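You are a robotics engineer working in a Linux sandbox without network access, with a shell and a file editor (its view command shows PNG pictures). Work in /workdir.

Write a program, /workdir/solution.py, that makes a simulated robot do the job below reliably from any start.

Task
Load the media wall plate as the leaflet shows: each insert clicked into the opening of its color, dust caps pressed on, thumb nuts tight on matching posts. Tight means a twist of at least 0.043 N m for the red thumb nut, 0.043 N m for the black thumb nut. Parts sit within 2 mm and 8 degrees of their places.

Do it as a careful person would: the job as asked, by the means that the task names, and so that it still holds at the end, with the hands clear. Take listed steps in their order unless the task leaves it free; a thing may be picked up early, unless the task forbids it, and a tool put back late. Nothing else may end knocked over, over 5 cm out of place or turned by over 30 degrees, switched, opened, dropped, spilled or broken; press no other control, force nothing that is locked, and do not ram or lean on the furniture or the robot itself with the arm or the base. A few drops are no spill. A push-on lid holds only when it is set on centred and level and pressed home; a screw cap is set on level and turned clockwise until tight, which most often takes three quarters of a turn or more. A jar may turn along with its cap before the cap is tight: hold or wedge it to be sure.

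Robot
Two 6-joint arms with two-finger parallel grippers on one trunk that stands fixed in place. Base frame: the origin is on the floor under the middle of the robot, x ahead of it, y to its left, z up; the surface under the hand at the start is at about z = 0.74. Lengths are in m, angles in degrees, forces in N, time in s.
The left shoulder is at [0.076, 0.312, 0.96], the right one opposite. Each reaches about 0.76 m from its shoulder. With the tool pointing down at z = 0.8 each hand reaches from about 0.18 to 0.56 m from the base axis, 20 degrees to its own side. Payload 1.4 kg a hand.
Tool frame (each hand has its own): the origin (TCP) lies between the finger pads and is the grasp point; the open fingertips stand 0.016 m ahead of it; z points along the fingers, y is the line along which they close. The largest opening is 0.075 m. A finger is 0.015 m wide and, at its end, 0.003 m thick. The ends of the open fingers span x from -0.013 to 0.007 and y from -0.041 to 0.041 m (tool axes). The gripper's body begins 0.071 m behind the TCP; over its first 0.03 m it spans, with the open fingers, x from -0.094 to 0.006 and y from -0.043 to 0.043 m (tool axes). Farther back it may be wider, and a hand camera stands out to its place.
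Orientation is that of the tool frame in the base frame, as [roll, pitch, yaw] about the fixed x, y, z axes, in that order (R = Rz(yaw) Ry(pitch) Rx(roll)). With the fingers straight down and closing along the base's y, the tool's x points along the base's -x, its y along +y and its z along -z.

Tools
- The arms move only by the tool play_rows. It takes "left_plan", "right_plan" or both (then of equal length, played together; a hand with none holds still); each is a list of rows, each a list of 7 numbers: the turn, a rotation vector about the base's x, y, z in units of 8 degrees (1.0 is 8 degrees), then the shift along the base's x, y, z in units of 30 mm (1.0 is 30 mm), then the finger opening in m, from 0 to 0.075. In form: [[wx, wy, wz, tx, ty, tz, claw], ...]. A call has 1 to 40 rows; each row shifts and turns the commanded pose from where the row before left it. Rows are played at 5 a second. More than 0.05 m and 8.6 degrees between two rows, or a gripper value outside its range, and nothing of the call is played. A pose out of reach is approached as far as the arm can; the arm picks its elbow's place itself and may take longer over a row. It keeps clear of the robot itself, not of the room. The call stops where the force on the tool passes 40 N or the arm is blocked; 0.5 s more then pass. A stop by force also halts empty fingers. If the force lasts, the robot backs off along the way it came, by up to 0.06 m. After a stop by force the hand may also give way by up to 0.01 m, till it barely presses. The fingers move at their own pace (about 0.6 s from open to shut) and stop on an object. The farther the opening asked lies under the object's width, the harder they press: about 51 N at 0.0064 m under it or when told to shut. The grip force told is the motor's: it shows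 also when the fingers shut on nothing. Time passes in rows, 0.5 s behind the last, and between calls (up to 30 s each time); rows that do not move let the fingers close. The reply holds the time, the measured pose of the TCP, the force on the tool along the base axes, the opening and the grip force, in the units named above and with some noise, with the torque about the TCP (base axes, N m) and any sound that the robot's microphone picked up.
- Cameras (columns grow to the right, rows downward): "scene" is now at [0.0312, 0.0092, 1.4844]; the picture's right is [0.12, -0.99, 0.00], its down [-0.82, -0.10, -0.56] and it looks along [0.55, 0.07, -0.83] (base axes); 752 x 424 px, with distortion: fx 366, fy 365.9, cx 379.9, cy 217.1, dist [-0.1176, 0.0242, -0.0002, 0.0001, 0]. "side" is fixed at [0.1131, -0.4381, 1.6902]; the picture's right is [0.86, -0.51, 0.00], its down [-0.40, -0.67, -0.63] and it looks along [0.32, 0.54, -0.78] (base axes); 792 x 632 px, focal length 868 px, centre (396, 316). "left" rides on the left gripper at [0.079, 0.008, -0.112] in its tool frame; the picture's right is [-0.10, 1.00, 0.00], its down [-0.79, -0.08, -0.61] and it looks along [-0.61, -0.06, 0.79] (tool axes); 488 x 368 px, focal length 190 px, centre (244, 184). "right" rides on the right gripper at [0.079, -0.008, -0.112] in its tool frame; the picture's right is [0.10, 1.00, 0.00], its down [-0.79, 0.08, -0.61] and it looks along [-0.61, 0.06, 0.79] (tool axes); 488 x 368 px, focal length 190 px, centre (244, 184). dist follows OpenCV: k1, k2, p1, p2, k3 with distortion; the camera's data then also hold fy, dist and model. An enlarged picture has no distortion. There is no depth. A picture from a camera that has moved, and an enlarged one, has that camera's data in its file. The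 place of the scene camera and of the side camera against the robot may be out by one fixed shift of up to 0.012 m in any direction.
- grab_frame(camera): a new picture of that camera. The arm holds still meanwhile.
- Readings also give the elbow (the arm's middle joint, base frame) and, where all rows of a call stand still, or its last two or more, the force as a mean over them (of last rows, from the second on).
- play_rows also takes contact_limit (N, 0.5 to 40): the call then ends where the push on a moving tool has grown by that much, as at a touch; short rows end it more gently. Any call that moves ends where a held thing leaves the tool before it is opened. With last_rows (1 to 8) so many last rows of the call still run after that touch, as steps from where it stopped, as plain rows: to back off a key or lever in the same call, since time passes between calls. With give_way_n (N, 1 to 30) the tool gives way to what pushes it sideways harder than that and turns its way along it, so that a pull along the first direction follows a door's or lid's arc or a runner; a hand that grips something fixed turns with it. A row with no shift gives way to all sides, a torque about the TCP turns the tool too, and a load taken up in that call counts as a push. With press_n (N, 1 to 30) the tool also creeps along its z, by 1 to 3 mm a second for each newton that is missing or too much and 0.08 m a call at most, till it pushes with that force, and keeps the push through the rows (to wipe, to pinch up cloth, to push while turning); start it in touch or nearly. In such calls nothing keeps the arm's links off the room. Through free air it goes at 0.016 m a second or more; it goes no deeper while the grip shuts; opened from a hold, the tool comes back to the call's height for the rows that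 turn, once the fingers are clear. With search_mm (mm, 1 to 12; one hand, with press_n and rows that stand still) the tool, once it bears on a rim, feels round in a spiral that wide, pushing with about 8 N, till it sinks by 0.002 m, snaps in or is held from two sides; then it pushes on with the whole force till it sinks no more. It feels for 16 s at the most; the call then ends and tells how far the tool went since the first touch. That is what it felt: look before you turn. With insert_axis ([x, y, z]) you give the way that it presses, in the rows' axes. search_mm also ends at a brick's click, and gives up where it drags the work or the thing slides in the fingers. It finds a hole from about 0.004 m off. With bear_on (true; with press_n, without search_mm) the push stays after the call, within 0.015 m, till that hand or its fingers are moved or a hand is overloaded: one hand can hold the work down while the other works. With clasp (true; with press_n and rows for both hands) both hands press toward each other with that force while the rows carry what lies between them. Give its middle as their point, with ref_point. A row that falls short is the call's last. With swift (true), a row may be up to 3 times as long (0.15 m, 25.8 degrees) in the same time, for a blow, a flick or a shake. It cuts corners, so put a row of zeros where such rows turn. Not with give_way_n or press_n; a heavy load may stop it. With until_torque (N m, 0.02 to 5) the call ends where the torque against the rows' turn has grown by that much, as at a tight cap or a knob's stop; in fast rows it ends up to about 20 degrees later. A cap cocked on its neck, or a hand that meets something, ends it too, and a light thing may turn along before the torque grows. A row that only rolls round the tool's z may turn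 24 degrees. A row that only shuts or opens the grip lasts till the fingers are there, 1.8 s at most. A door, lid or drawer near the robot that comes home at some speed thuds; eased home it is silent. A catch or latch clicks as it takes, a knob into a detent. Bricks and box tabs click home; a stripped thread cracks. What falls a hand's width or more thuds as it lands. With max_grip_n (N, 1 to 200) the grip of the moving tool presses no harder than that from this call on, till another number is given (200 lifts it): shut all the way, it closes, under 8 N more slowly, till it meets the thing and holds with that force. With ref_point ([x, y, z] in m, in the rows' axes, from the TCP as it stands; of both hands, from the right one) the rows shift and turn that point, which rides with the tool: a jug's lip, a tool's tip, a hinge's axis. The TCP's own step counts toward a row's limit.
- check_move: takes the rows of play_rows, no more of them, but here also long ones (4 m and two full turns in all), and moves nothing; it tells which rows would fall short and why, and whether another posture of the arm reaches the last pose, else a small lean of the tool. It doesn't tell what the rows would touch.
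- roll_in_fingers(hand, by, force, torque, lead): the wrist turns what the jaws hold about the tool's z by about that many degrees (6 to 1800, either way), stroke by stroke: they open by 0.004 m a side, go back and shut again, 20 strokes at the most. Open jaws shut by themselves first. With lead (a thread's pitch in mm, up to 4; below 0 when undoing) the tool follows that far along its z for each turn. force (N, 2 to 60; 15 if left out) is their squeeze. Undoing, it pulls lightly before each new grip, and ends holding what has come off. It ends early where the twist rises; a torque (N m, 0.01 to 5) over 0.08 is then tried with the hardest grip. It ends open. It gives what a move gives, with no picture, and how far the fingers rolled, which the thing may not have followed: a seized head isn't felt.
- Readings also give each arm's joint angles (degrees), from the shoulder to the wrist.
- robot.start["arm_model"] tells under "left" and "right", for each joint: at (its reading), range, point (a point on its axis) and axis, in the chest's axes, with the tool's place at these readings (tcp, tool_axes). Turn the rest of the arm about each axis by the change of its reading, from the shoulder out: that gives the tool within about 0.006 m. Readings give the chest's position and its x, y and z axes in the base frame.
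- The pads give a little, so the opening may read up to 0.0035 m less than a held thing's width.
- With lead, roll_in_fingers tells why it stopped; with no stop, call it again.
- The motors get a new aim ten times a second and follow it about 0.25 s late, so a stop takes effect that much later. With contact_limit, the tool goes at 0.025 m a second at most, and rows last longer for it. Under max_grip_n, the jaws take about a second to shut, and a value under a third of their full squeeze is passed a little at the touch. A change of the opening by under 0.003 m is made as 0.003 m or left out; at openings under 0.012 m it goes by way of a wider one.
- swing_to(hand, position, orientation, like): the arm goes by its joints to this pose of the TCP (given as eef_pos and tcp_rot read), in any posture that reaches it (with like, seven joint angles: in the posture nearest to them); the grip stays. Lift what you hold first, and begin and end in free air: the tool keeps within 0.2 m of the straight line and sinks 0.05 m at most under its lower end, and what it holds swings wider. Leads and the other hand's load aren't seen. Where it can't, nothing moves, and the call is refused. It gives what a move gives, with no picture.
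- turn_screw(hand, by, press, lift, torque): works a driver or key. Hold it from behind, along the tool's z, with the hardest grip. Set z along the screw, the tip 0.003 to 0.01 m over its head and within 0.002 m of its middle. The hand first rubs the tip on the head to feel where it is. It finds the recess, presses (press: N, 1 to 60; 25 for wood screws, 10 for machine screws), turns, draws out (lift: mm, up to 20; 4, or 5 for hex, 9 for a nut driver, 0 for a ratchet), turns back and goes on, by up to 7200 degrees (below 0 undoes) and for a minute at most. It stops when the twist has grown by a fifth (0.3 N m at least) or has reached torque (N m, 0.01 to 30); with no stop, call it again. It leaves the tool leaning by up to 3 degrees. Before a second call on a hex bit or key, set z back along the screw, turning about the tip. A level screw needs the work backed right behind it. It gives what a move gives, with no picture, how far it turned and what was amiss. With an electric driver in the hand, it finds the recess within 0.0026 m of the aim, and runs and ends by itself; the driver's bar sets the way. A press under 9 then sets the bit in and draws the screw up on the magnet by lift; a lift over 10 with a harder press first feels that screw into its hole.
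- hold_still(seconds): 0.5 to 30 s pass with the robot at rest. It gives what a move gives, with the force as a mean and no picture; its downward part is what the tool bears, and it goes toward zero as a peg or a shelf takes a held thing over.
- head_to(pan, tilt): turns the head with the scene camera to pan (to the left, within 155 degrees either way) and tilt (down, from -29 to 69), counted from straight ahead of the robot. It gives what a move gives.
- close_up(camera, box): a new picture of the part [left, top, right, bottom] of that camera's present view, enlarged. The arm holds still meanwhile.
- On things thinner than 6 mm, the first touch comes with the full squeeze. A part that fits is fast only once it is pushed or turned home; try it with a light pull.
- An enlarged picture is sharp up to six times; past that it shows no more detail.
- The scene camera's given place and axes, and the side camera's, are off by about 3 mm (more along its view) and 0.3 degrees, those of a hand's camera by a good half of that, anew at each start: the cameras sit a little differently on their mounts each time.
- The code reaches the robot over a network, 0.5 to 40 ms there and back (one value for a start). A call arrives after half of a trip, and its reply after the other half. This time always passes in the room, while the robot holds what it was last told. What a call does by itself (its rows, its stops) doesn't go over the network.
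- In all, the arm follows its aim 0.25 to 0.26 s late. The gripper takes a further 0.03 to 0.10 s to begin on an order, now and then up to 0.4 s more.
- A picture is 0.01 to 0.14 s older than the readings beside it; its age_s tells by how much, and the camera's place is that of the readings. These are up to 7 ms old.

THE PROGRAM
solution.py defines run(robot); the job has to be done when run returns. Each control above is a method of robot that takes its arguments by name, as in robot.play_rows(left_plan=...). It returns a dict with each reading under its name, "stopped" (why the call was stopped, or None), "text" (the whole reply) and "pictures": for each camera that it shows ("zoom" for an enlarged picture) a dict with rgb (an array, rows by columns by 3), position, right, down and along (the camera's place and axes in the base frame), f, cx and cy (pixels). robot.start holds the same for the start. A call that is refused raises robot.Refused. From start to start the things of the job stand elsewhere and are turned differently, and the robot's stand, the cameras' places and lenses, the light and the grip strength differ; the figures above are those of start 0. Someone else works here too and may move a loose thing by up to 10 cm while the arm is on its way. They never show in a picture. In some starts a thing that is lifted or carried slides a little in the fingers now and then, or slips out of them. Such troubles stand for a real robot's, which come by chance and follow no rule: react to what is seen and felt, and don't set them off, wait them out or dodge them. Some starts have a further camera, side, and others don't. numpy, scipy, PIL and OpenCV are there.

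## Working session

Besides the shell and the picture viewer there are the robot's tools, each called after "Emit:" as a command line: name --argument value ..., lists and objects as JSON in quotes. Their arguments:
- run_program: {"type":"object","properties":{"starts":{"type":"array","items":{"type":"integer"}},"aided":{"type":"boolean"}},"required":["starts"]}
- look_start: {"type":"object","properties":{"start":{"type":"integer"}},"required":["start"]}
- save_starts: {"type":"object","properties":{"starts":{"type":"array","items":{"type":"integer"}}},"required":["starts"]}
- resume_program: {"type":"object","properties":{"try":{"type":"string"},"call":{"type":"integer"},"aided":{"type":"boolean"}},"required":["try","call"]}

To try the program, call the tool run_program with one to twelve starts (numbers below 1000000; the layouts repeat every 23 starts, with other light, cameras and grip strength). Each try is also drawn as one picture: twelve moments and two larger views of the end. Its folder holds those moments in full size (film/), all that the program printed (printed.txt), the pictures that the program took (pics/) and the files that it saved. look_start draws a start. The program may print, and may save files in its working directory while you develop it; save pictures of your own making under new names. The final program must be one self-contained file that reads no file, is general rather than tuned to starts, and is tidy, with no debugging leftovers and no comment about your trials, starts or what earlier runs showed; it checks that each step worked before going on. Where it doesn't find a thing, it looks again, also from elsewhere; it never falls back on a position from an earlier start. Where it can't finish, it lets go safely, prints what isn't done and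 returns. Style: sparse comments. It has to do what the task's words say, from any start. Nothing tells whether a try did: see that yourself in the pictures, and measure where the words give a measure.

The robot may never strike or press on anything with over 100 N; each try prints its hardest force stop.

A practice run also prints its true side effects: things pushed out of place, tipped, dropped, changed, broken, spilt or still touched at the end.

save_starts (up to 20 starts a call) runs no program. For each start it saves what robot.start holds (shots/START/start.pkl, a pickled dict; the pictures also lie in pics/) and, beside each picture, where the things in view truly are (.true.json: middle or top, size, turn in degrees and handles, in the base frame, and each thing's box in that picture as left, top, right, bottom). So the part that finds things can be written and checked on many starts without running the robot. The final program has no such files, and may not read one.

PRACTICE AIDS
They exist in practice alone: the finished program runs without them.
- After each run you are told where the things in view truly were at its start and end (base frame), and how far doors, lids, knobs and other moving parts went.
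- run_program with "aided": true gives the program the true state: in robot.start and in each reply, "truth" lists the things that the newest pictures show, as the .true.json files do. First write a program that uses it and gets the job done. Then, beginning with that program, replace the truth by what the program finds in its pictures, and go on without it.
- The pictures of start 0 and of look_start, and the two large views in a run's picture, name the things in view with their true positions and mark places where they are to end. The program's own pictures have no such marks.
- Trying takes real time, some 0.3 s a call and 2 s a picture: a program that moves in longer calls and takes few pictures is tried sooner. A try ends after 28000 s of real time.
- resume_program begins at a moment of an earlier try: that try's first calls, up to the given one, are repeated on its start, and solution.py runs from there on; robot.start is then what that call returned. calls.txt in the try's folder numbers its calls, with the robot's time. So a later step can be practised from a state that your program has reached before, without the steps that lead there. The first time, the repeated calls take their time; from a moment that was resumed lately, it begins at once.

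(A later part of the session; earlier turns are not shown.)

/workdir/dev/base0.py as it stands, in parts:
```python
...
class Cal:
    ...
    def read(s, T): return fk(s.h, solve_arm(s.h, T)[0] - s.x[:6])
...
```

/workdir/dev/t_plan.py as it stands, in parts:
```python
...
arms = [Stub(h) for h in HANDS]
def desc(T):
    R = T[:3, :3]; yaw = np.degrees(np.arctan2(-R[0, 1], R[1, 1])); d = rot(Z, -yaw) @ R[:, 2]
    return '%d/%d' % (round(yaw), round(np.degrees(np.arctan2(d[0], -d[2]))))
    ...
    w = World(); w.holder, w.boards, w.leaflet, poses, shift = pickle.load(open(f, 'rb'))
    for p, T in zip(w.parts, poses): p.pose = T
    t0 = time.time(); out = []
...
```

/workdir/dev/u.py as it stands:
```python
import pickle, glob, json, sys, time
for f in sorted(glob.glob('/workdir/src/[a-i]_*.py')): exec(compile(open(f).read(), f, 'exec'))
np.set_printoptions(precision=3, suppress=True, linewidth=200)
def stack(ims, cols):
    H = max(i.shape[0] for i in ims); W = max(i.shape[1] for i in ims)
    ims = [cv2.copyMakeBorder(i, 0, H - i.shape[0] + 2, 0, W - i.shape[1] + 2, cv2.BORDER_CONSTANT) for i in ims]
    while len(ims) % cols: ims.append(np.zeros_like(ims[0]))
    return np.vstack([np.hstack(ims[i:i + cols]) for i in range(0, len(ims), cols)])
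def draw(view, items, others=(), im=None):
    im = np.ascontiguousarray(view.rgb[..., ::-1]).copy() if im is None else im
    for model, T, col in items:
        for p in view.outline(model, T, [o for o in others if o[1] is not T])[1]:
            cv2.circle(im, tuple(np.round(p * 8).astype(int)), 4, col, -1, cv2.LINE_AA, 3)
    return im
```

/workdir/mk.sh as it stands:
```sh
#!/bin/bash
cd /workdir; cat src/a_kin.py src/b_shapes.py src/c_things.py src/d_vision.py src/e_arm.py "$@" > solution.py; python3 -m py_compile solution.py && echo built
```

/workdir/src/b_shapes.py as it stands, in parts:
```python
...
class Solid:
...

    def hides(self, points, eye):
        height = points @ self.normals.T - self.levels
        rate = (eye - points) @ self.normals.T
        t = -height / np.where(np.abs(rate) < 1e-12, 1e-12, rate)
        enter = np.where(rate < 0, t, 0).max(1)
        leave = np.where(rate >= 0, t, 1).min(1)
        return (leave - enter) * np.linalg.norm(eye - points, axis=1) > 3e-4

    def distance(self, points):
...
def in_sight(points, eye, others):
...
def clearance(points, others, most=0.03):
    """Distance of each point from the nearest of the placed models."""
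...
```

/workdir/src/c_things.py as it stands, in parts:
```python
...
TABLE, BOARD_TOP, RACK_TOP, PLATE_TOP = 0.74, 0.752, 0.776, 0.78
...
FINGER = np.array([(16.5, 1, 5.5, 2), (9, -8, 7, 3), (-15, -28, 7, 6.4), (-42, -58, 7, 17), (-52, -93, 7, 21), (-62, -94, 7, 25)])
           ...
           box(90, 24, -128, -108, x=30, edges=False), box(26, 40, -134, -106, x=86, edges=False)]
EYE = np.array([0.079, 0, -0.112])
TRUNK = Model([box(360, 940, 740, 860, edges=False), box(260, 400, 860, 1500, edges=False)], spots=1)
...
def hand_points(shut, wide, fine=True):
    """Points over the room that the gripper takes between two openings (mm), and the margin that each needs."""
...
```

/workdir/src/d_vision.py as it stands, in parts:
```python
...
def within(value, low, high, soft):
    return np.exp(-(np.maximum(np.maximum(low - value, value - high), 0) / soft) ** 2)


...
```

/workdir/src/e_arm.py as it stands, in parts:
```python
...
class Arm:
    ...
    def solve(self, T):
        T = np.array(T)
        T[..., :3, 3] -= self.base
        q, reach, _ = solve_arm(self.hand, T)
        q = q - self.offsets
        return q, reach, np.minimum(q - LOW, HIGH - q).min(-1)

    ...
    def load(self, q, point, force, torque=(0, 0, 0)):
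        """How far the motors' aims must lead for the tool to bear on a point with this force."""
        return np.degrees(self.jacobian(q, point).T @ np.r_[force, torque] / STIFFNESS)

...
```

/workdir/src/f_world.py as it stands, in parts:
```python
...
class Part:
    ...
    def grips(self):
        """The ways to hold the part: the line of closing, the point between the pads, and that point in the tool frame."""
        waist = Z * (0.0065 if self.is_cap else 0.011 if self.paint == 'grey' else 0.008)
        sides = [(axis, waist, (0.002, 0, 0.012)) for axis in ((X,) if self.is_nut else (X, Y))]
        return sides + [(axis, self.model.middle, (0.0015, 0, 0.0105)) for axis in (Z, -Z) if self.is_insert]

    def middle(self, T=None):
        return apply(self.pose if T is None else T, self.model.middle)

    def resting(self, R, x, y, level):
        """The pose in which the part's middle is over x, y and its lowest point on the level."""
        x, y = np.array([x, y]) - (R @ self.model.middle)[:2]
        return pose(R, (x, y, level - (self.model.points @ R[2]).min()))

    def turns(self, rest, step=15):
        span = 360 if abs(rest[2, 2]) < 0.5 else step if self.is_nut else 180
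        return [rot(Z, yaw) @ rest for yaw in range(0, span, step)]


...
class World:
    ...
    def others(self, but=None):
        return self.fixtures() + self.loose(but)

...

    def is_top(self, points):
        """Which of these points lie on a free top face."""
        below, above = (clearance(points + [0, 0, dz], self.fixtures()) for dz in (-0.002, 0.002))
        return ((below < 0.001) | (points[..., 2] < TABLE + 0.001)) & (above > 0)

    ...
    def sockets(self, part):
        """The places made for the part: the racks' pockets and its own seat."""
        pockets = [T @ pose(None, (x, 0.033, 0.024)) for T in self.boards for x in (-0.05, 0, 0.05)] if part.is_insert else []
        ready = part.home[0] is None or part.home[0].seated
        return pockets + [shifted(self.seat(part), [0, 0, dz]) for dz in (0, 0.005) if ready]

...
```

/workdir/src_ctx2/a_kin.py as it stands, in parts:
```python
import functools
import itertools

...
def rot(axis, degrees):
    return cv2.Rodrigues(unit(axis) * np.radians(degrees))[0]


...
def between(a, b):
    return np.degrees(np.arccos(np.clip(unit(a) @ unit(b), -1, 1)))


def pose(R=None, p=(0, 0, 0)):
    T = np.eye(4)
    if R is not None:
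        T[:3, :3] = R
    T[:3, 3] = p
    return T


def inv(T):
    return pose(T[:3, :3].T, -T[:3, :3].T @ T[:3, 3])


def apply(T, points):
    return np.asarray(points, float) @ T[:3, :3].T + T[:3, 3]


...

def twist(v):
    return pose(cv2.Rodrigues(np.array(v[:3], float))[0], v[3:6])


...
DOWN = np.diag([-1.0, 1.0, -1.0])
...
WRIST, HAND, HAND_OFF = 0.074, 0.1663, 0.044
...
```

```bash
cd /workdir
python3 - <<'E'
s=open('src/b_shapes.py').read()
s=s.replace('''    def hides(self, points, eye):
        height = points @ self.normals.T - self.levels
        rate = (eye - points) @ self.normals.T
        t = -height / np.where(np.abs(rate) < 1e-12, 1e-12, rate)
        enter = np.where(rate < 0, t, 0).max(1)
        leave = np.where(rate >= 0, t, 1).min(1)
        return (leave - enter) * np.linalg.norm(eye - points, axis=1) > 3e-4
''','''    def pierced(self, points, ways, first, last):
        """Where lines through the points enter and leave the body, within these bounds."""
        rate = ways @ self.normals.T
        t = (self.levels - points @ self.normals.T) / np.where(np.abs(rate) < 1e-12, 1e-12, rate)
        return np.where(rate < 0, t, first).max(-1), np.where(rate >= 0, t, last).min(-1)

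    def hides(self, points, eye):
        enter, leave = self.pierced(points, eye - points, 0, 1)
        return (leave - enter) * np.linalg.norm(eye - points, axis=1) > 3e-4
''')
open('src/b_shapes.py','w').write(s)
s=open('src/f_world.py').read()
s=s.replace('''        waist = Z * (0.0065 if self.is_cap else 0.011 if self.paint == 'grey' else 0.008)
        sides = [(axis, waist, (0.002, 0, 0.012)) for axis in ((X,) if self.is_nut else (X, Y))]
''','''        waist = self.model.middle if self.is_cap else Z * (0.011 if self.paint == 'grey' else 0.008)
        sides = [(axis, waist, PAD + 0.0015 * Z * self.is_cap) for axis in ((X,) if self.is_nut else (X, Y))]
''').replace("(axis, self.model.middle, (0.0015, 0, 0.0105))","(axis, self.model.middle, PAD - [0.0005, 0, 0.0015])")
s=s.replace('''    def is_top(self, points):''','''    def settled(self, part, T):
        """The pose set down on the top face that is just under it, and level where it nearly is."""
        R, low = T[:3, :3], apply(T, part.model.points)[:, 2].min()
        if part.is_nut:
            R = R @ rot(Z, np.degrees(np.arctan2(R[2, 1], R[2, 0]))) if abs(R[2, 2]) < 0.99 else R
        up = R[:, np.abs(R[2]).argmax()] * np.sign(R[2, np.abs(R[2]).argmax()])
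        if between(up, Z) < 6:
            R = rot(np.cross(up, Z), between(up, Z)) @ R
        for level in (TABLE, BOARD_TOP):
            if abs(low - level) < 0.004:
                return part.resting(R, *part.middle(T)[:2], level)
        return pose(R, T[:3, 3])

    def is_top(self, points):''')
open('src/f_world.py','w').write(s)
s=open('src/c_things.py').read()
s=s.replace("EYE = np.array([0.079, 0, -0.112])","EYE, PAD = np.array([0.079, 0, -0.112]), np.array([0.002, 0, 0.012])")
open('src/c_things.py','w').write(s)
E
cat > src/g_plan.py <<'E'


# ---------------------------------------------------------------- planning

NEVER = 1e6
LEANS = {0: 0.0, -1: 0.1, 1: 0.1, -2: 0.4, 2: 0.4}
SPOTS = [(x, y) for x in (0.39, 0.32) for y in (0, -0.1, 0.1, -0.2, 0.2, -0.3, 0.3)]
LONGEST_LEVER = 0.08
Grasp = collections.namedtuple('Grasp', 'cost arm tool width spare exact')


def tool_pose(point, yaw, tilt):
    """The tool heading this way, its fingers tilted forward from straight down."""
    return pose(rot(Z, yaw) @ DOWN @ rot(Y, -tilt), point)


def lever(T):
    """How far the fingertips stand to the side of the wrist."""
    return np.linalg.norm(T[..., :2, :3] @ (PAD + [HAND_OFF, 0, HAND]), axis=-1)


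def room(T, cloud, others):
    """For each tool pose, the least distance of the cloud from all things, in units of the margin that it needs."""
    points, margins = cloud
    placed = points @ T[:, :3, :3].transpose(0, 2, 1) + T[:, None, :3, 3]
    least = ((placed[..., 2] - TABLE) / margins).min(1)
    free = least > -1
    least[free] = np.minimum(least[free], (clearance(placed[free], others + [(TRUNK, np.eye(4))], 0.025) / margins).min(1))
    return least


def strain(arm, T):
    """The cost of the arm's postures in these tool poses and a little above them."""
    _, reach, joint = arm.solve(np.array([T, raised(T, 0.04)]))
    reach, joint = reach.min(0), joint.min(0)
    cost = 0.4 * np.clip(1 - reach / 0.04, 0, 1) ** 2 + 0.5 * np.clip(1 - joint / 16, 0, 1) ** 2
    return np.where((reach > 0.008) & (joint > 4), cost, NEVER)


def crowding(free, least):
    return np.where(free > least, 0.6 / np.maximum(free, 0.5) ** 2, NEVER)


def purchase(model, G):
    """For tool poses in the model's frame: where the two fingers meet it, and the area (mm²) that they hold between them."""
    x, z = np.meshgrid(np.arange(-20, 9, 1.8), np.arange(17.7, -4, -1.8))
    depth = np.minimum(np.minimum(16.5 - z, 6.5 - x), 0.7 * (x - np.interp(-z, -FINGER[:, 0], FINGER[:, 1])))
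    pad, depth = np.c_[x[depth > -1.3], 0 * x[depth > -1.3], z[depth > -1.3]] / 1000, depth[depth > -1.3]
    points = pad @ G[:, :3, :3].transpose(0, 2, 1) + G[:, None, :3, 3]
    low, high = np.ones(points.shape[:2]), -np.ones(points.shape[:2])
    for solid in model.solids:
        enter, leave = solid.pierced(points, G[:, None, :3, 1], -1, 1)
        low, high = np.where(leave > enter, np.minimum(low, enter), low), np.where(leave > enter, np.maximum(high, leave), high)
    width = high.max(1) - low.min(1)
    area = (np.exp((high - low - width[:, None]) / 0.001) * (high > low) * (depth > 1)).sum(1) * 1.8 ** 2
    return low.min(1), high.max(1), area


class Planner:
    """Finds the cheapest way to bring a part to its seat, setting it down on the table to grip it anew where needed."""

    def __init__(self, world, arms, part):
        self.world, self.arms, self.part, self.others = world, arms, part, world.others(part)
        grips = part.grips()
        self.widths = [np.abs(axis) @ (part.model.high - part.model.low) for axis, _, _ in grips]
        self.grasps = [np.array([pose(rot(axis, a) @ np.c_[np.roll(axis, 2) * axis.sum(), axis, np.roll(axis, 1)], point) @ pose(None, -pad)
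                                 for a in range(0, 360, 10)]) for axis, point, pad in grips]
        spots = sorted(SPOTS, key=lambda s: -clearance(np.array([[*s, TABLE + 0.005]]), self.others, 0.045)[0])
        spots = spots[:3] + [s for s in spots[3:] if clearance(np.array([[*s, TABLE + 0.005]]), self.others, 0.05)[0] > 0.045]
        self.stages = np.array([part.resting(R, *spot, TABLE) for spot in spots for rest in part.rests for R in part.turns(rest, 30)])
        self.to_go, self.holding = self.values()

    def costs(self, poses, grasps, width, spare=0.005, slope=0.1, fine=True, least=1.0):
        """The cost of each grasp, by arm, pose of the part, spin that leaves the part the same, and grasp."""
        T = poses[:, None, None] @ self.part.spins[:, None] @ grasps
        cost = np.full((len(self.arms), *T.shape[:3]), NEVER)
        level = (np.abs(T[..., 2, 1]) < slope) & (T[..., 2, 2] < -0.3)
        T = T[level]
        postures = np.array([strain(arm, T) for arm in self.arms])
        reached, free = postures.min(0) < NEVER, np.zeros(len(T))
        free[reached] = room(T[reached], hand_points(round(1000 * width), round(1000 * (width + 2 * spare)), fine), self.others)
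        cost[:, level] = postures + crowding(free, least) + 0.3 * np.abs(T[:, 2, 1])
        return cost

    def seat_costs(self, grasps, width, least):
        seat = self.world.seat(self.part)
        reach = lever(seat @ grasps)
        pressing = 0 if self.part.is_nut else 2 * np.minimum(reach, LONGEST_LEVER) + 0.6 * (reach > LONGEST_LEVER)
        return self.costs(seat[None], grasps, width, 0.004, 0.25, least=least)[:, 0] + pressing

    def values(self):
        """The cost still to come for the part lying in each staging pose, and for the part held in each grasp."""
        ways = list(zip(self.grasps, self.widths))
        seat = np.stack([self.seat_costs(*way, 1.0).min(1) for way in ways], 1)
        take = np.stack([self.costs(self.stages, *way, fine=False).min(2) for way in ways], 2)
        leave = np.min([np.roll(take, k, -1) + cost for k, cost in LEANS.items()], axis=0)
        holding = seat
        for _ in range(4):
            to_go = 1 + (take + holding[:, None]).min((0, 2, 3))
            holding = np.minimum(seat, (leave + to_go[:, None, None]).min(1))
        return to_go, holding

    def doubt(self, tools, shunned):
        """What speaks against these tool poses: a part that the camera can't see, or a likeness to ones that failed."""
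        eyes = tools[..., :3, :3] @ EYE + tools[..., :3, 3] + 0.03 * Z
        cost = 0.6 * ~in_sight(eyes.reshape(-1, 3), self.part.middle(), self.others).reshape(eyes.shape[:-1])
        return cost + sum(within(np.linalg.norm(tools[..., :3, :3] - T[:3, :3], axis=(-2, -1)), 0, 0.2, 0.3) for T in shunned)

    def grasp(self, shunned=()):
        """The best way to take the part squarely where it lies."""
        part, found = self.part, []
        for (spare, extra), (i, grasps) in itertools.product(((0.005, 0), (0.003, 0.4)), enumerate(self.grasps)):
            cost = self.costs(part.pose[None], grasps, self.widths[i], spare, 0.7)[:, 0] + self.holding[:, None, i]
            cost += self.doubt(part.pose @ part.spins[:, None] @ grasps, shunned) + extra
            arm, spin, a = np.unravel_index(cost.argmin(), cost.shape)
            found.append(Grasp(cost.min(), self.arms[arm], part.spins[spin] @ grasps[a], self.widths[i], spare, True))
        best = min(found, key=lambda g: g.cost)
        return best if best.cost < NEVER else None

    def pinch(self, rng, shunned=(), count=30000):
        """Any hold that gets the part out of a tight corner."""
        part, model, spare = self.part, self.part.model, 0.003
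        i = rng.integers(len(model.spot), size=count)
        y = model.spot_normal[i] + rng.normal(0, 0.09, (count, 3))
        z = np.cross(y, np.cross(-part.pose[2, :3] + rng.normal(0, 0.5, (count, 3)), y))
        R = np.stack([np.cross(y, z), y, z], -1)
        G = np.tile(np.eye(4), (count, 1, 1))
        G[:, :3, :3] = R / np.linalg.norm(R, axis=1, keepdims=True)
        G[:, :3, 3] = model.spot[i] + rng.normal(0, 0.001, (count, 3)) - G[:, :3, :3] @ PAD
        T = part.pose @ G
        G = G[(np.min([strain(arm, T) for arm in self.arms], 0) < NEVER) & (np.abs(T[:, 2, 1]) < 0.5) & (T[:, 2, 2] < -0.5)][:4000]
        low, high, area = purchase(model, G)
        G[:, :3, 3] += G[:, :3, 1] * (low + high)[:, None] / 2
        G, widths, area = G[area > 4], np.round(1000 * (high - low))[area > 4], area[area > 4]
        if not len(G):
            return None
        T, free = part.pose @ G, np.zeros(len(G))
        for width in set(widths):
            free[widths == width] = room(T[widths == width], hand_points(width, width + 2000 * spare), self.others)
        cost = np.array([strain(arm, T) for arm in self.arms]) + 1.5 * crowding(free, 0.3) + 12 / area + self.doubt(T, shunned) + (widths < 8)
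        arm, k = np.unravel_index(cost.argmin(), cost.shape)
        self.pinched = area[k], free[k]  #dbg
        return Grasp(cost.min() + 0.6 + self.to_go.min(), self.arms[arm], G[k], widths[k] / 1000, spare, False) if cost.min() < NEVER else None

    def destination(self, arm, held, width, may_seat):
        """Where to bring the part that sits so in the tool frame: its pose, and whether that is its seat."""
        part, n, grasp = self.part, self.arms.index(arm), inv(held)
        cost = self.seat_costs(grasp[None], width, 0.2)[n, :, 0] + NEVER * (not may_seat)
        best = cost.min() - 0.5, self.world.seat(part) @ part.spins[cost.argmin()], True
        for k, extra in LEANS.items():
            lean = pose(rot(grasp[:3, 1], 10 * k), part.model.middle) @ pose(None, -part.model.middle)
            cost = self.costs(self.stages, (lean @ grasp)[None], width, slope=0.55, fine=False, least=-0.3)[n, ..., 0]
            cost += extra + np.minimum(self.to_go, 20)[:, None]
            stage, spin = np.unravel_index(cost.argmin(), cost.shape)
            if cost.min() < best[0]:
                T = self.stages[stage] @ part.spins[spin] @ lean
                best = cost.min(), part.resting(T[:3, :3], *part.middle(T)[:2], TABLE), False
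        return best[1:] if best[0] < NEVER / 2 else None
E
python3 - <<'E'
s=open('src/a_kin.py').read()
s=s.replace("import functools\n","import collections\nimport functools\n")
s=s.replace('''def twist(v):''','''def raised(T, height):
    return T + (pose(None, height * Z) - np.eye(4))


def twist(v):''')
open('src/a_kin.py','w').write(s)
s=open('dev/t_plan.py').read()
s=s[:s.index("    for p, T in zip(w.parts, poses)")]+'''    for p, T in zip(w.parts, poses): p.pose = T if T is None else w.settled(p, T)
    t0 = time.time(); out = []; rng = np.random.default_rng(0)
    for p in w.parts:
        if p.pose is None: out.append(p.name + ' none'); continue
        pl = Planner(w, arms, p); steps = []; total = None
        for k in range(5):
            g = pl.grasp()
            if g is None or g.cost > 3.2 and k == 0: g = min([x for x in (g, pl.pinch(rng)) if x], key=lambda x: x.cost, default=None)
            if g is None: steps.append('NOGRASP'); break
            c, arm, G, width, spare, exact = g; total = total or c
            d = pl.destination(arm, inv(G), width, exact)
            if d is None: steps.append('NODEST'); break
            steps.append('%s%s%s %s>%s' % (arm.hand[0].upper(), 'xyz'[np.abs(G[:3, 1]).argmax()], {0.005: '', 0.003: '!'}[spare] if exact else 'PINCH(w%.0f a%.0f r%.1f)' % (width * 1000, *pl.pinched), desc(p.pose @ G), desc(d[0] @ G)) + ('' if d[1] else '@%.2f,%.1f' % tuple(p.middle(d[0])[:2])))
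            if d[1]: break
            i = np.argmin([np.abs((S @ s)[:3] - d[0][:3]).sum() for S in pl.stages for s in p.spins]) // len(p.spins); p.pose = pl.stages[i]
        if len(sys.argv) > 2 or len(steps) > 2 or 'NO' in steps[-1] or total > 2.8 or 'PINCH' in steps[0]: out.append('%s%s %.1f: %s' % (p.paint[:3], p.kind.split()[1][:2], total or -1, ' | '.join(steps)))
        p.pose, p.seated = w.seat(p), True
    print(n, '%.0fs' % (time.time() - t0), '\\n   '.join(out), flush=True)
'''
open('dev/t_plan.py','w').write(s)
E
(OMP_NUM_THREADS=1 python3 dev/t_plan.py '016_start*' > /tmp/p1.txt & OMP_NUM_THREADS=1 python3 dev/t_plan.py '017_start1?' > /tmp/p2.txt; OMP_NUM_THREADS=1 python3 dev/t_plan.py '017_start[12]' >> /tmp/p2.txt; wait); cat /tmp/p1.txt /tmp/p2.txt
```

```text
0 7s redpo 3.2: RyPINCH(w11 a27 r1.9) -97/-2>-59/9@0.39,0.0 | Lz -150/-30>-60/50@0.39,0.0 | Lx -150/-30>9/60
3 11s blapo 3.9: RzPINCH(w47 a12 r1.5) 6/14>-33/14@0.39,0.0 | Rz 150/-30>30/50@0.39,-0.3 | Rx -60/-30>0/60
4 10s blapo 2.7: RyPINCH(w22 a76 r2.9) 41/42>60/42@0.39,0.0 | Rz 150/-30>60/50@0.39,0.0 | Rx 150/-30>-3/60
5 9s redpo 3.4: RyPINCH(w11 a24 r1.6) 76/-1>61/9@0.39,0.0 | Ry 60/50>-85/-40
   whica 2.8: LxPINCH(w19 a22 r1.9) -55/25>-90/25@0.39,0.0 | Lx -90/30>5/30
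6 7s redpo 3.3: RyPINCH(w10 a18 r2.3) -54/21>0/31@0.39,0.0 | Ry 0/50>-90/-40
7 9s redpo 2.9: NODEST
   blapo 4.9: RzPINCH(w47 a9 r1.6) -1/28>-31/28@0.39,0.0 | Rz 150/-30>0/50@0.39,-0.2 | Rx -90/-30>-8/60
8 11s whico 3.0: RyPINCH(w22 a35 r2.2) 61/39>58/39@0.39,0.0 | Rz 150/-30>60/50@0.39,0.0 | Rx 150/-30>12/60
   blapo 2.8: RxPINCH(w17 a58 r2.9) -1/51>150/-29@0.39,0.0 | Rx 150/-30>12/60
9 7s whico 3.1: RxPINCH(w17 a40 r2.3) 75/51>92/51@0.39,0.2 | Lx 90/-30>8/60
10 10s whico 2.8: RyPINCH(w22 a67 r2.9) 9/6>-60/6@0.39,0.0 | Lz -150/-30>0/50@0.39,0.2 | Lx 90/-30>-4/60
11 9s rednu 2.6: RxPINCH(w16 a21 r2.9) 96/0>96/0@0.39,0.0 | Rx -45/40>-33/40
12 10s whico 4.2: RzPINCH(w44 a27 r1.2) -1/18>-28/28@0.39,0.0 | Rz 150/-30>0/50@0.39,-0.2 | Rx -90/-30>1/60
   blapo 2.8: RyPINCH(w22 a64 r3.2) 18/39>59/39@0.39,0.0 | Rz 150/-30>0/50@0.39,-0.2 | Rx -90/-30>1/60
13 11s redpo 2.8: NODEST
   blapo 2.8: RyPINCH(w22 a58 r3.2) 60/43>59/43@0.39,0.0 | Rz 150/-30>60/50@0.39,0.0 | Rx 150/-30>-10/60
14 11s whico 3.1: RxPINCH(w17 a45 r2.5) 60/40>120/40@0.39,-0.1 | Rx 120/-30>4/60
   redpo 3.5: NODEST
15 9s whico 2.8: Ry 40/40>-60/30@0.32,-0.1 | Ry 120/50>-90/-40
   redpo 3.4: RxPINCH(w17 a60 r3.2) 0/57>151/-33@0.39,0.0 | Rx 150/-30>0/60
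16 11s whico 3.6: RyPINCH(w9 a28 r3.2) -99/-39>30/42@0.39,0.0 | Rz -60/-30>30/50@0.39,0.0 | Rx -60/-30>3/60
   whica 3.2: Lx -20/40>90/-30@0.39,0.2 | Lx -90/-30>3/60
   rednu -1.0: NOGRASP
17 7s 
18 6s black thumb nut none
19 13s whico 3.6: RxPINCH(w17 a44 r2.1) -1/49>150/-31@0.39,0.0 | Rx 150/-30>-7/60
   redpo 2.9: NODEST
   blapo 2.7: RyPINCH(w22 a72 r3.2) 0/37>58/18@0.39,0.0 | Rz 150/-30>60/50@0.39,0.0 | Rx 150/-30>-7/60
1 10s blapo 2.9: NODEST
   whica 2.9: LxPINCH(w19 a46 r3.1) -59/23>-153/-29@0.39,0.0 | Lx -150/-30>-4/60
2 7s whico 3.0: Rz 4/30>0/30@0.39,-0.2 | Rx -90/-30>-6/60
   whica 2.2: LzPINCH(w12 a34 r3.2) -34/46>-120/46@0.32,0.0 | Ry -30/-30>84/60
```

```bash
cd /workdir && cat > dev/t_one.py <<'E'
exec(open('/workdir/dev/t_plan.py').read().split('seen = set()')[0])
for n, i in eval(sys.argv[1]):
    f = sorted(glob.glob(f'runs/01[67]_start{n}/found.pkl'))[-1]
    w = World(); w.holder, w.boards, w.leaflet, poses, shift = pickle.load(open(f, 'rb'))
    for k, (p, T) in enumerate(zip(w.parts, poses)): p.pose = w.settled(p, T) if k >= i else w.seat(p)
    p = w.parts[i]; pl = Planner(w, arms, p); print(n, p.name, p.middle(), poses[i][:3, 3], p.pose[:3, 3], [b[2, 3] for b in w.boards])
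    for j, (G, wd) in enumerate(zip(pl.grasps, pl.widths)):
        T = (p.pose @ p.spins[:, None] @ G); ok = (np.abs(T[..., 2, 1]) < .7) & (T[..., 2, 2] < -.3); hold = np.broadcast_to(pl.holding[:, None, j], (2, *ok.shape))[:, ok]; T = T[ok]
        if not len(T): continue
        st = np.array([strain(a, T) for a in arms]); fr = room(T, hand_points(round(wd * 1000), round(wd * 1000) + 6), pl.others)
        for k in [k for k in np.argsort(-fr) if st[:, k].min() < NEVER][:4]: print('   ', j, desc(T[k]), np.minimum(st[:, k], 99), 'room %.2f' % fr[k], np.minimum(hold[:, k], 99))
E
OMP_NUM_THREADS=1 python3 dev/t_one.py '[(2,6),(5,6),(16,8),(7,4)]'
```

```text
2 dust cap [0.496 0.269 0.758] [0.496 0.269 0.752] [0.496 0.269 0.752] [np.float64(0.7519278742085203), np.float64(0.7517310265841659)]
    0 57/10 [ 0. 99.] room 3.19 [1.377 1.377]
    0 57/0 [ 0. 99.] room 3.19 [1.377 1.377]
    0 57/20 [ 0. 99.] room 3.19 [1.385 1.385]
    0 57/-10 [ 0. 99.] room 3.19 [1.377 1.377]
    1 -33/0 [ 0. 99.] room 3.19 [1.377 1.377]
    1 -33/-10 [ 0.357 99.   ] room 3.19 [1.377 1.377]
    1 -33/20 [ 0. 99.] room 3.19 [1.385 1.385]
    1 -33/10 [ 0. 99.] room 3.19 [1.377 1.377]
5 dust cap [0.501 0.174 0.758] [0.501 0.174 0.752] [0.501 0.174 0.752] [np.float64(0.7510815382708468), np.float64(0.7509842042948901)]
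    0 -12/40 [ 0. 99.] room 3.19 [0.299 0.299]
    0 -12/50 [ 0. 99.] room 3.19 [0.916 0.916]
    0 -12/20 [ 0. 99.] room 3.19 [1.477 1.477]
    0 -12/30 [ 0. 99.] room 3.19 [0.306 1.513]
    1 78/0 [ 0. 99.] room 3.19 [1.469 1.469]
    1 78/10 [ 0. 99.] room 3.19 [1.469 1.469]
    1 78/20 [ 0. 99.] room 3.19 [1.477 1.477]
    1 78/30 [ 0. 99.] room 3.19 [1.513 1.513]
16 red thumb nut [ 0.608 -0.15   0.748] [ 0.615 -0.146  0.748] [ 0.615 -0.146  0.748] [np.float64(0.7518674625013326), np.float64(0.7520081601208527)]
    0 31/21 [99.     0.102] room -1.21 [1.177 1.177]
    0 31/51 [99.  0.] room -1.46 [1.277 1.277]
    0 31/51 [99.  0.] room -1.46 [1.277 1.277]
    0 31/31 [99.     0.048] room -1.58 [1.177 1.177]
7 red speaker post [ 0.572 -0.158  0.775] [ 0.572 -0.158  0.776] [ 0.572 -0.158  0.773] [np.float64(0.7517385403895945), np.float64(0.7512032315144054)]
    0 0/60 [99.  0.] room 0.02 [0.819 0.82 ]
    0 0/20 [99.     0.015] room -0.24 [ 0.285 99.   ]
    0 0/50 [99.  0.] room -0.49 [0.819 1.023]
    0 0/30 [99.  0.] room -0.62 [ 0.158 99.   ]
    1 -90/-30 [99.     0.088] room 1.54 [3.47 3.47]
    1 -90/-40 [99.     0.078] room 1.23 [3.344 3.344]
    1 -90/-20 [99.     0.126] room 1.23 [3.77 3.77]
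    1 -90/-10 [99.     0.218] room 1.17 [99. 99.]
```

```bash
cd /workdir && python3 - <<'E'
s=open('src/f_world.py').read()
s=s.replace('''        """The pose set down on the top face that is just under it, and level where it nearly is."""
        R, low =''','''        """The pose set down on the top face that is just under it, and level where it nearly is."""
        if any(np.linalg.norm(part.middle(T) - part.middle(S)) < 0.008 and between(T[:3, 2], Z) < 20 for S in self.sockets(part)):
            return T
        R, low =''')
open('src/f_world.py','w').write(s)
s=open('src/g_plan.py').read()
s=s.replace("rng.normal(0, 0.09, (count, 3))","rng.normal(0, 0.2, (count, 3)) * rng.random((count, 1))")
s=s.replace("G[area > 4], np.round(1000 * (high - low))[area > 4], area[area > 4]","G[area > 0.5], np.round(1000 * (high - low))[area > 0.5], area[area > 0.5]")
s=s.replace("1.5 * crowding(free, 0.3) + 12 / area","crowding(free, -2) + 3 * np.maximum(1 - free, 0) + 4 / np.sqrt(area)")
s=s.replace("""        return Grasp(cost.min() + 0.6 + self.to_go.min(), self.arms""","""        return Grasp(cost.min(), self.arms""")
s=s.replace("[:4000]","[:6000]")
open('src/g_plan.py','w').write(s)
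s=open('dev/t_plan.py').read()
s=s.replace("if g is None or g.cost > 3.2 and k == 0: g = min([x for x in (g, pl.pinch(rng)) if x], key=lambda x: x.cost, default=None)","g = g or pl.pinch(rng)").replace("total > 2.8","total > 3")
open('dev/t_plan.py','w').write(s)
E
(OMP_NUM_THREADS=1 python3 dev/t_plan.py '016_start*' > /tmp/p1.txt & OMP_NUM_THREADS=1 python3 dev/t_plan.py '017_start1?' > /tmp/p2.txt; OMP_NUM_THREADS=1 python3 dev/t_plan.py '017_start[12]' >> /tmp/p2.txt; wait); cat /tmp/p1.txt /tmp/p2.txt
```

```text
0 7s redpo 4.4: Rz! -8/30>-30/30@0.39,0.0 | Rz 150/-30>0/50@0.39,-0.2 | Rx -90/-30>9/60
3 10s blapo 1.1: RzPINCH(w47 a21 r1.9) 8/40>-29/-30@0.32,0.0 | Lx 60/-30>0/60
4 7s blapo 3.3: Ry 42/40>60/40@0.39,0.0 | Rz 150/-30>60/50@0.39,0.0 | Rx 150/-30>-3/60
5 9s redpo 1.0: RyPINCH(w10 a33 r2.3) 75/12>0/22@0.39,0.0 | Ry 0/50>-85/-40
   whica 1.1: LxPINCH(w19 a40 r1.3) -54/27>-89/27@0.39,0.0 | Lx -90/30>5/30
6 7s redpo 1.4: RyPINCH(w11 a21 r1.2) -57/3>-3/14@0.39,0.0 | Ry 0/50>-90/-40
7 7s blapo 2.4: RzPINCH(w36 a10 r1.0) -7/33>-37/33@0.39,0.0 | Rz 150/-30>0/50@0.39,-0.2 | Rx -90/-30>-8/60
8 6s whico 3.6: Ry 63/50>60/40@0.39,0.0 | Rz 150/-30>60/50@0.39,0.0 | Rx 150/-30>12/60
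9 7s whico 0.7: RxPINCH(w17 a67 r2.1) 73/53>90/53@0.39,0.2 | Lx 90/-30>8/60
10 7s whico 3.3: Ry 9/40>60/40@0.39,0.0 | Rz 150/-30>30/50@0.39,0.0 | Rx -60/-30>-4/60
11 9s rednu 1.3: RxPINCH(w16 a30 r1.3) 101/-4>100/-4@0.39,0.0 | Rx -45/40>-33/40
12 8s whico 1.6: RzPINCH(w44 a21 r2.6) -1/21>-29/41@0.39,0.0 | Rz 150/-30>0/50@0.39,-0.2 | Rx -90/-30>1/60
   blapo 3.3: Ry 19/40>60/40@0.39,0.0 | Rz 150/-30>0/50@0.39,-0.2 | Rx -90/-30>1/60
13 7s blapo 3.3: Ry 60/40>60/40@0.39,0.0 | Rz 150/-30>60/50@0.39,0.0 | Rx 150/-30>-10/60
14 8s whico 0.8: RxPINCH(w9 a35 r2.4) 60/3>150/3@0.39,0.0 | Rx 150/-30>4/60
15 6s 
16 8s whica 3.2: Lx -20/40>90/-30@0.39,0.2 | Lx -90/-30>3/60
   rednu 3.2: RyPINCH(w19 a4 r1.2) 3/20>3/27@0.39,0.0 | Ly -150/-30>-27/60
17 7s 
18 6s black thumb nut none
19 7s blapo 3.3: Ry 2/39>60/20@0.39,0.0 | Rz 150/-30>60/50@0.39,0.0 | Rx 150/-30>-7/60
1 7s whica 1.2: LxPINCH(w19 a114 r2.2) -56/25>-149/-27@0.39,0.0 | Lx -150/-30>-4/60
2 8s whica 0.7: LzPINCH(w12 a38 r3.2) -35/34>-120/34@0.32,0.0 | Ry -30/-30>84/60
```

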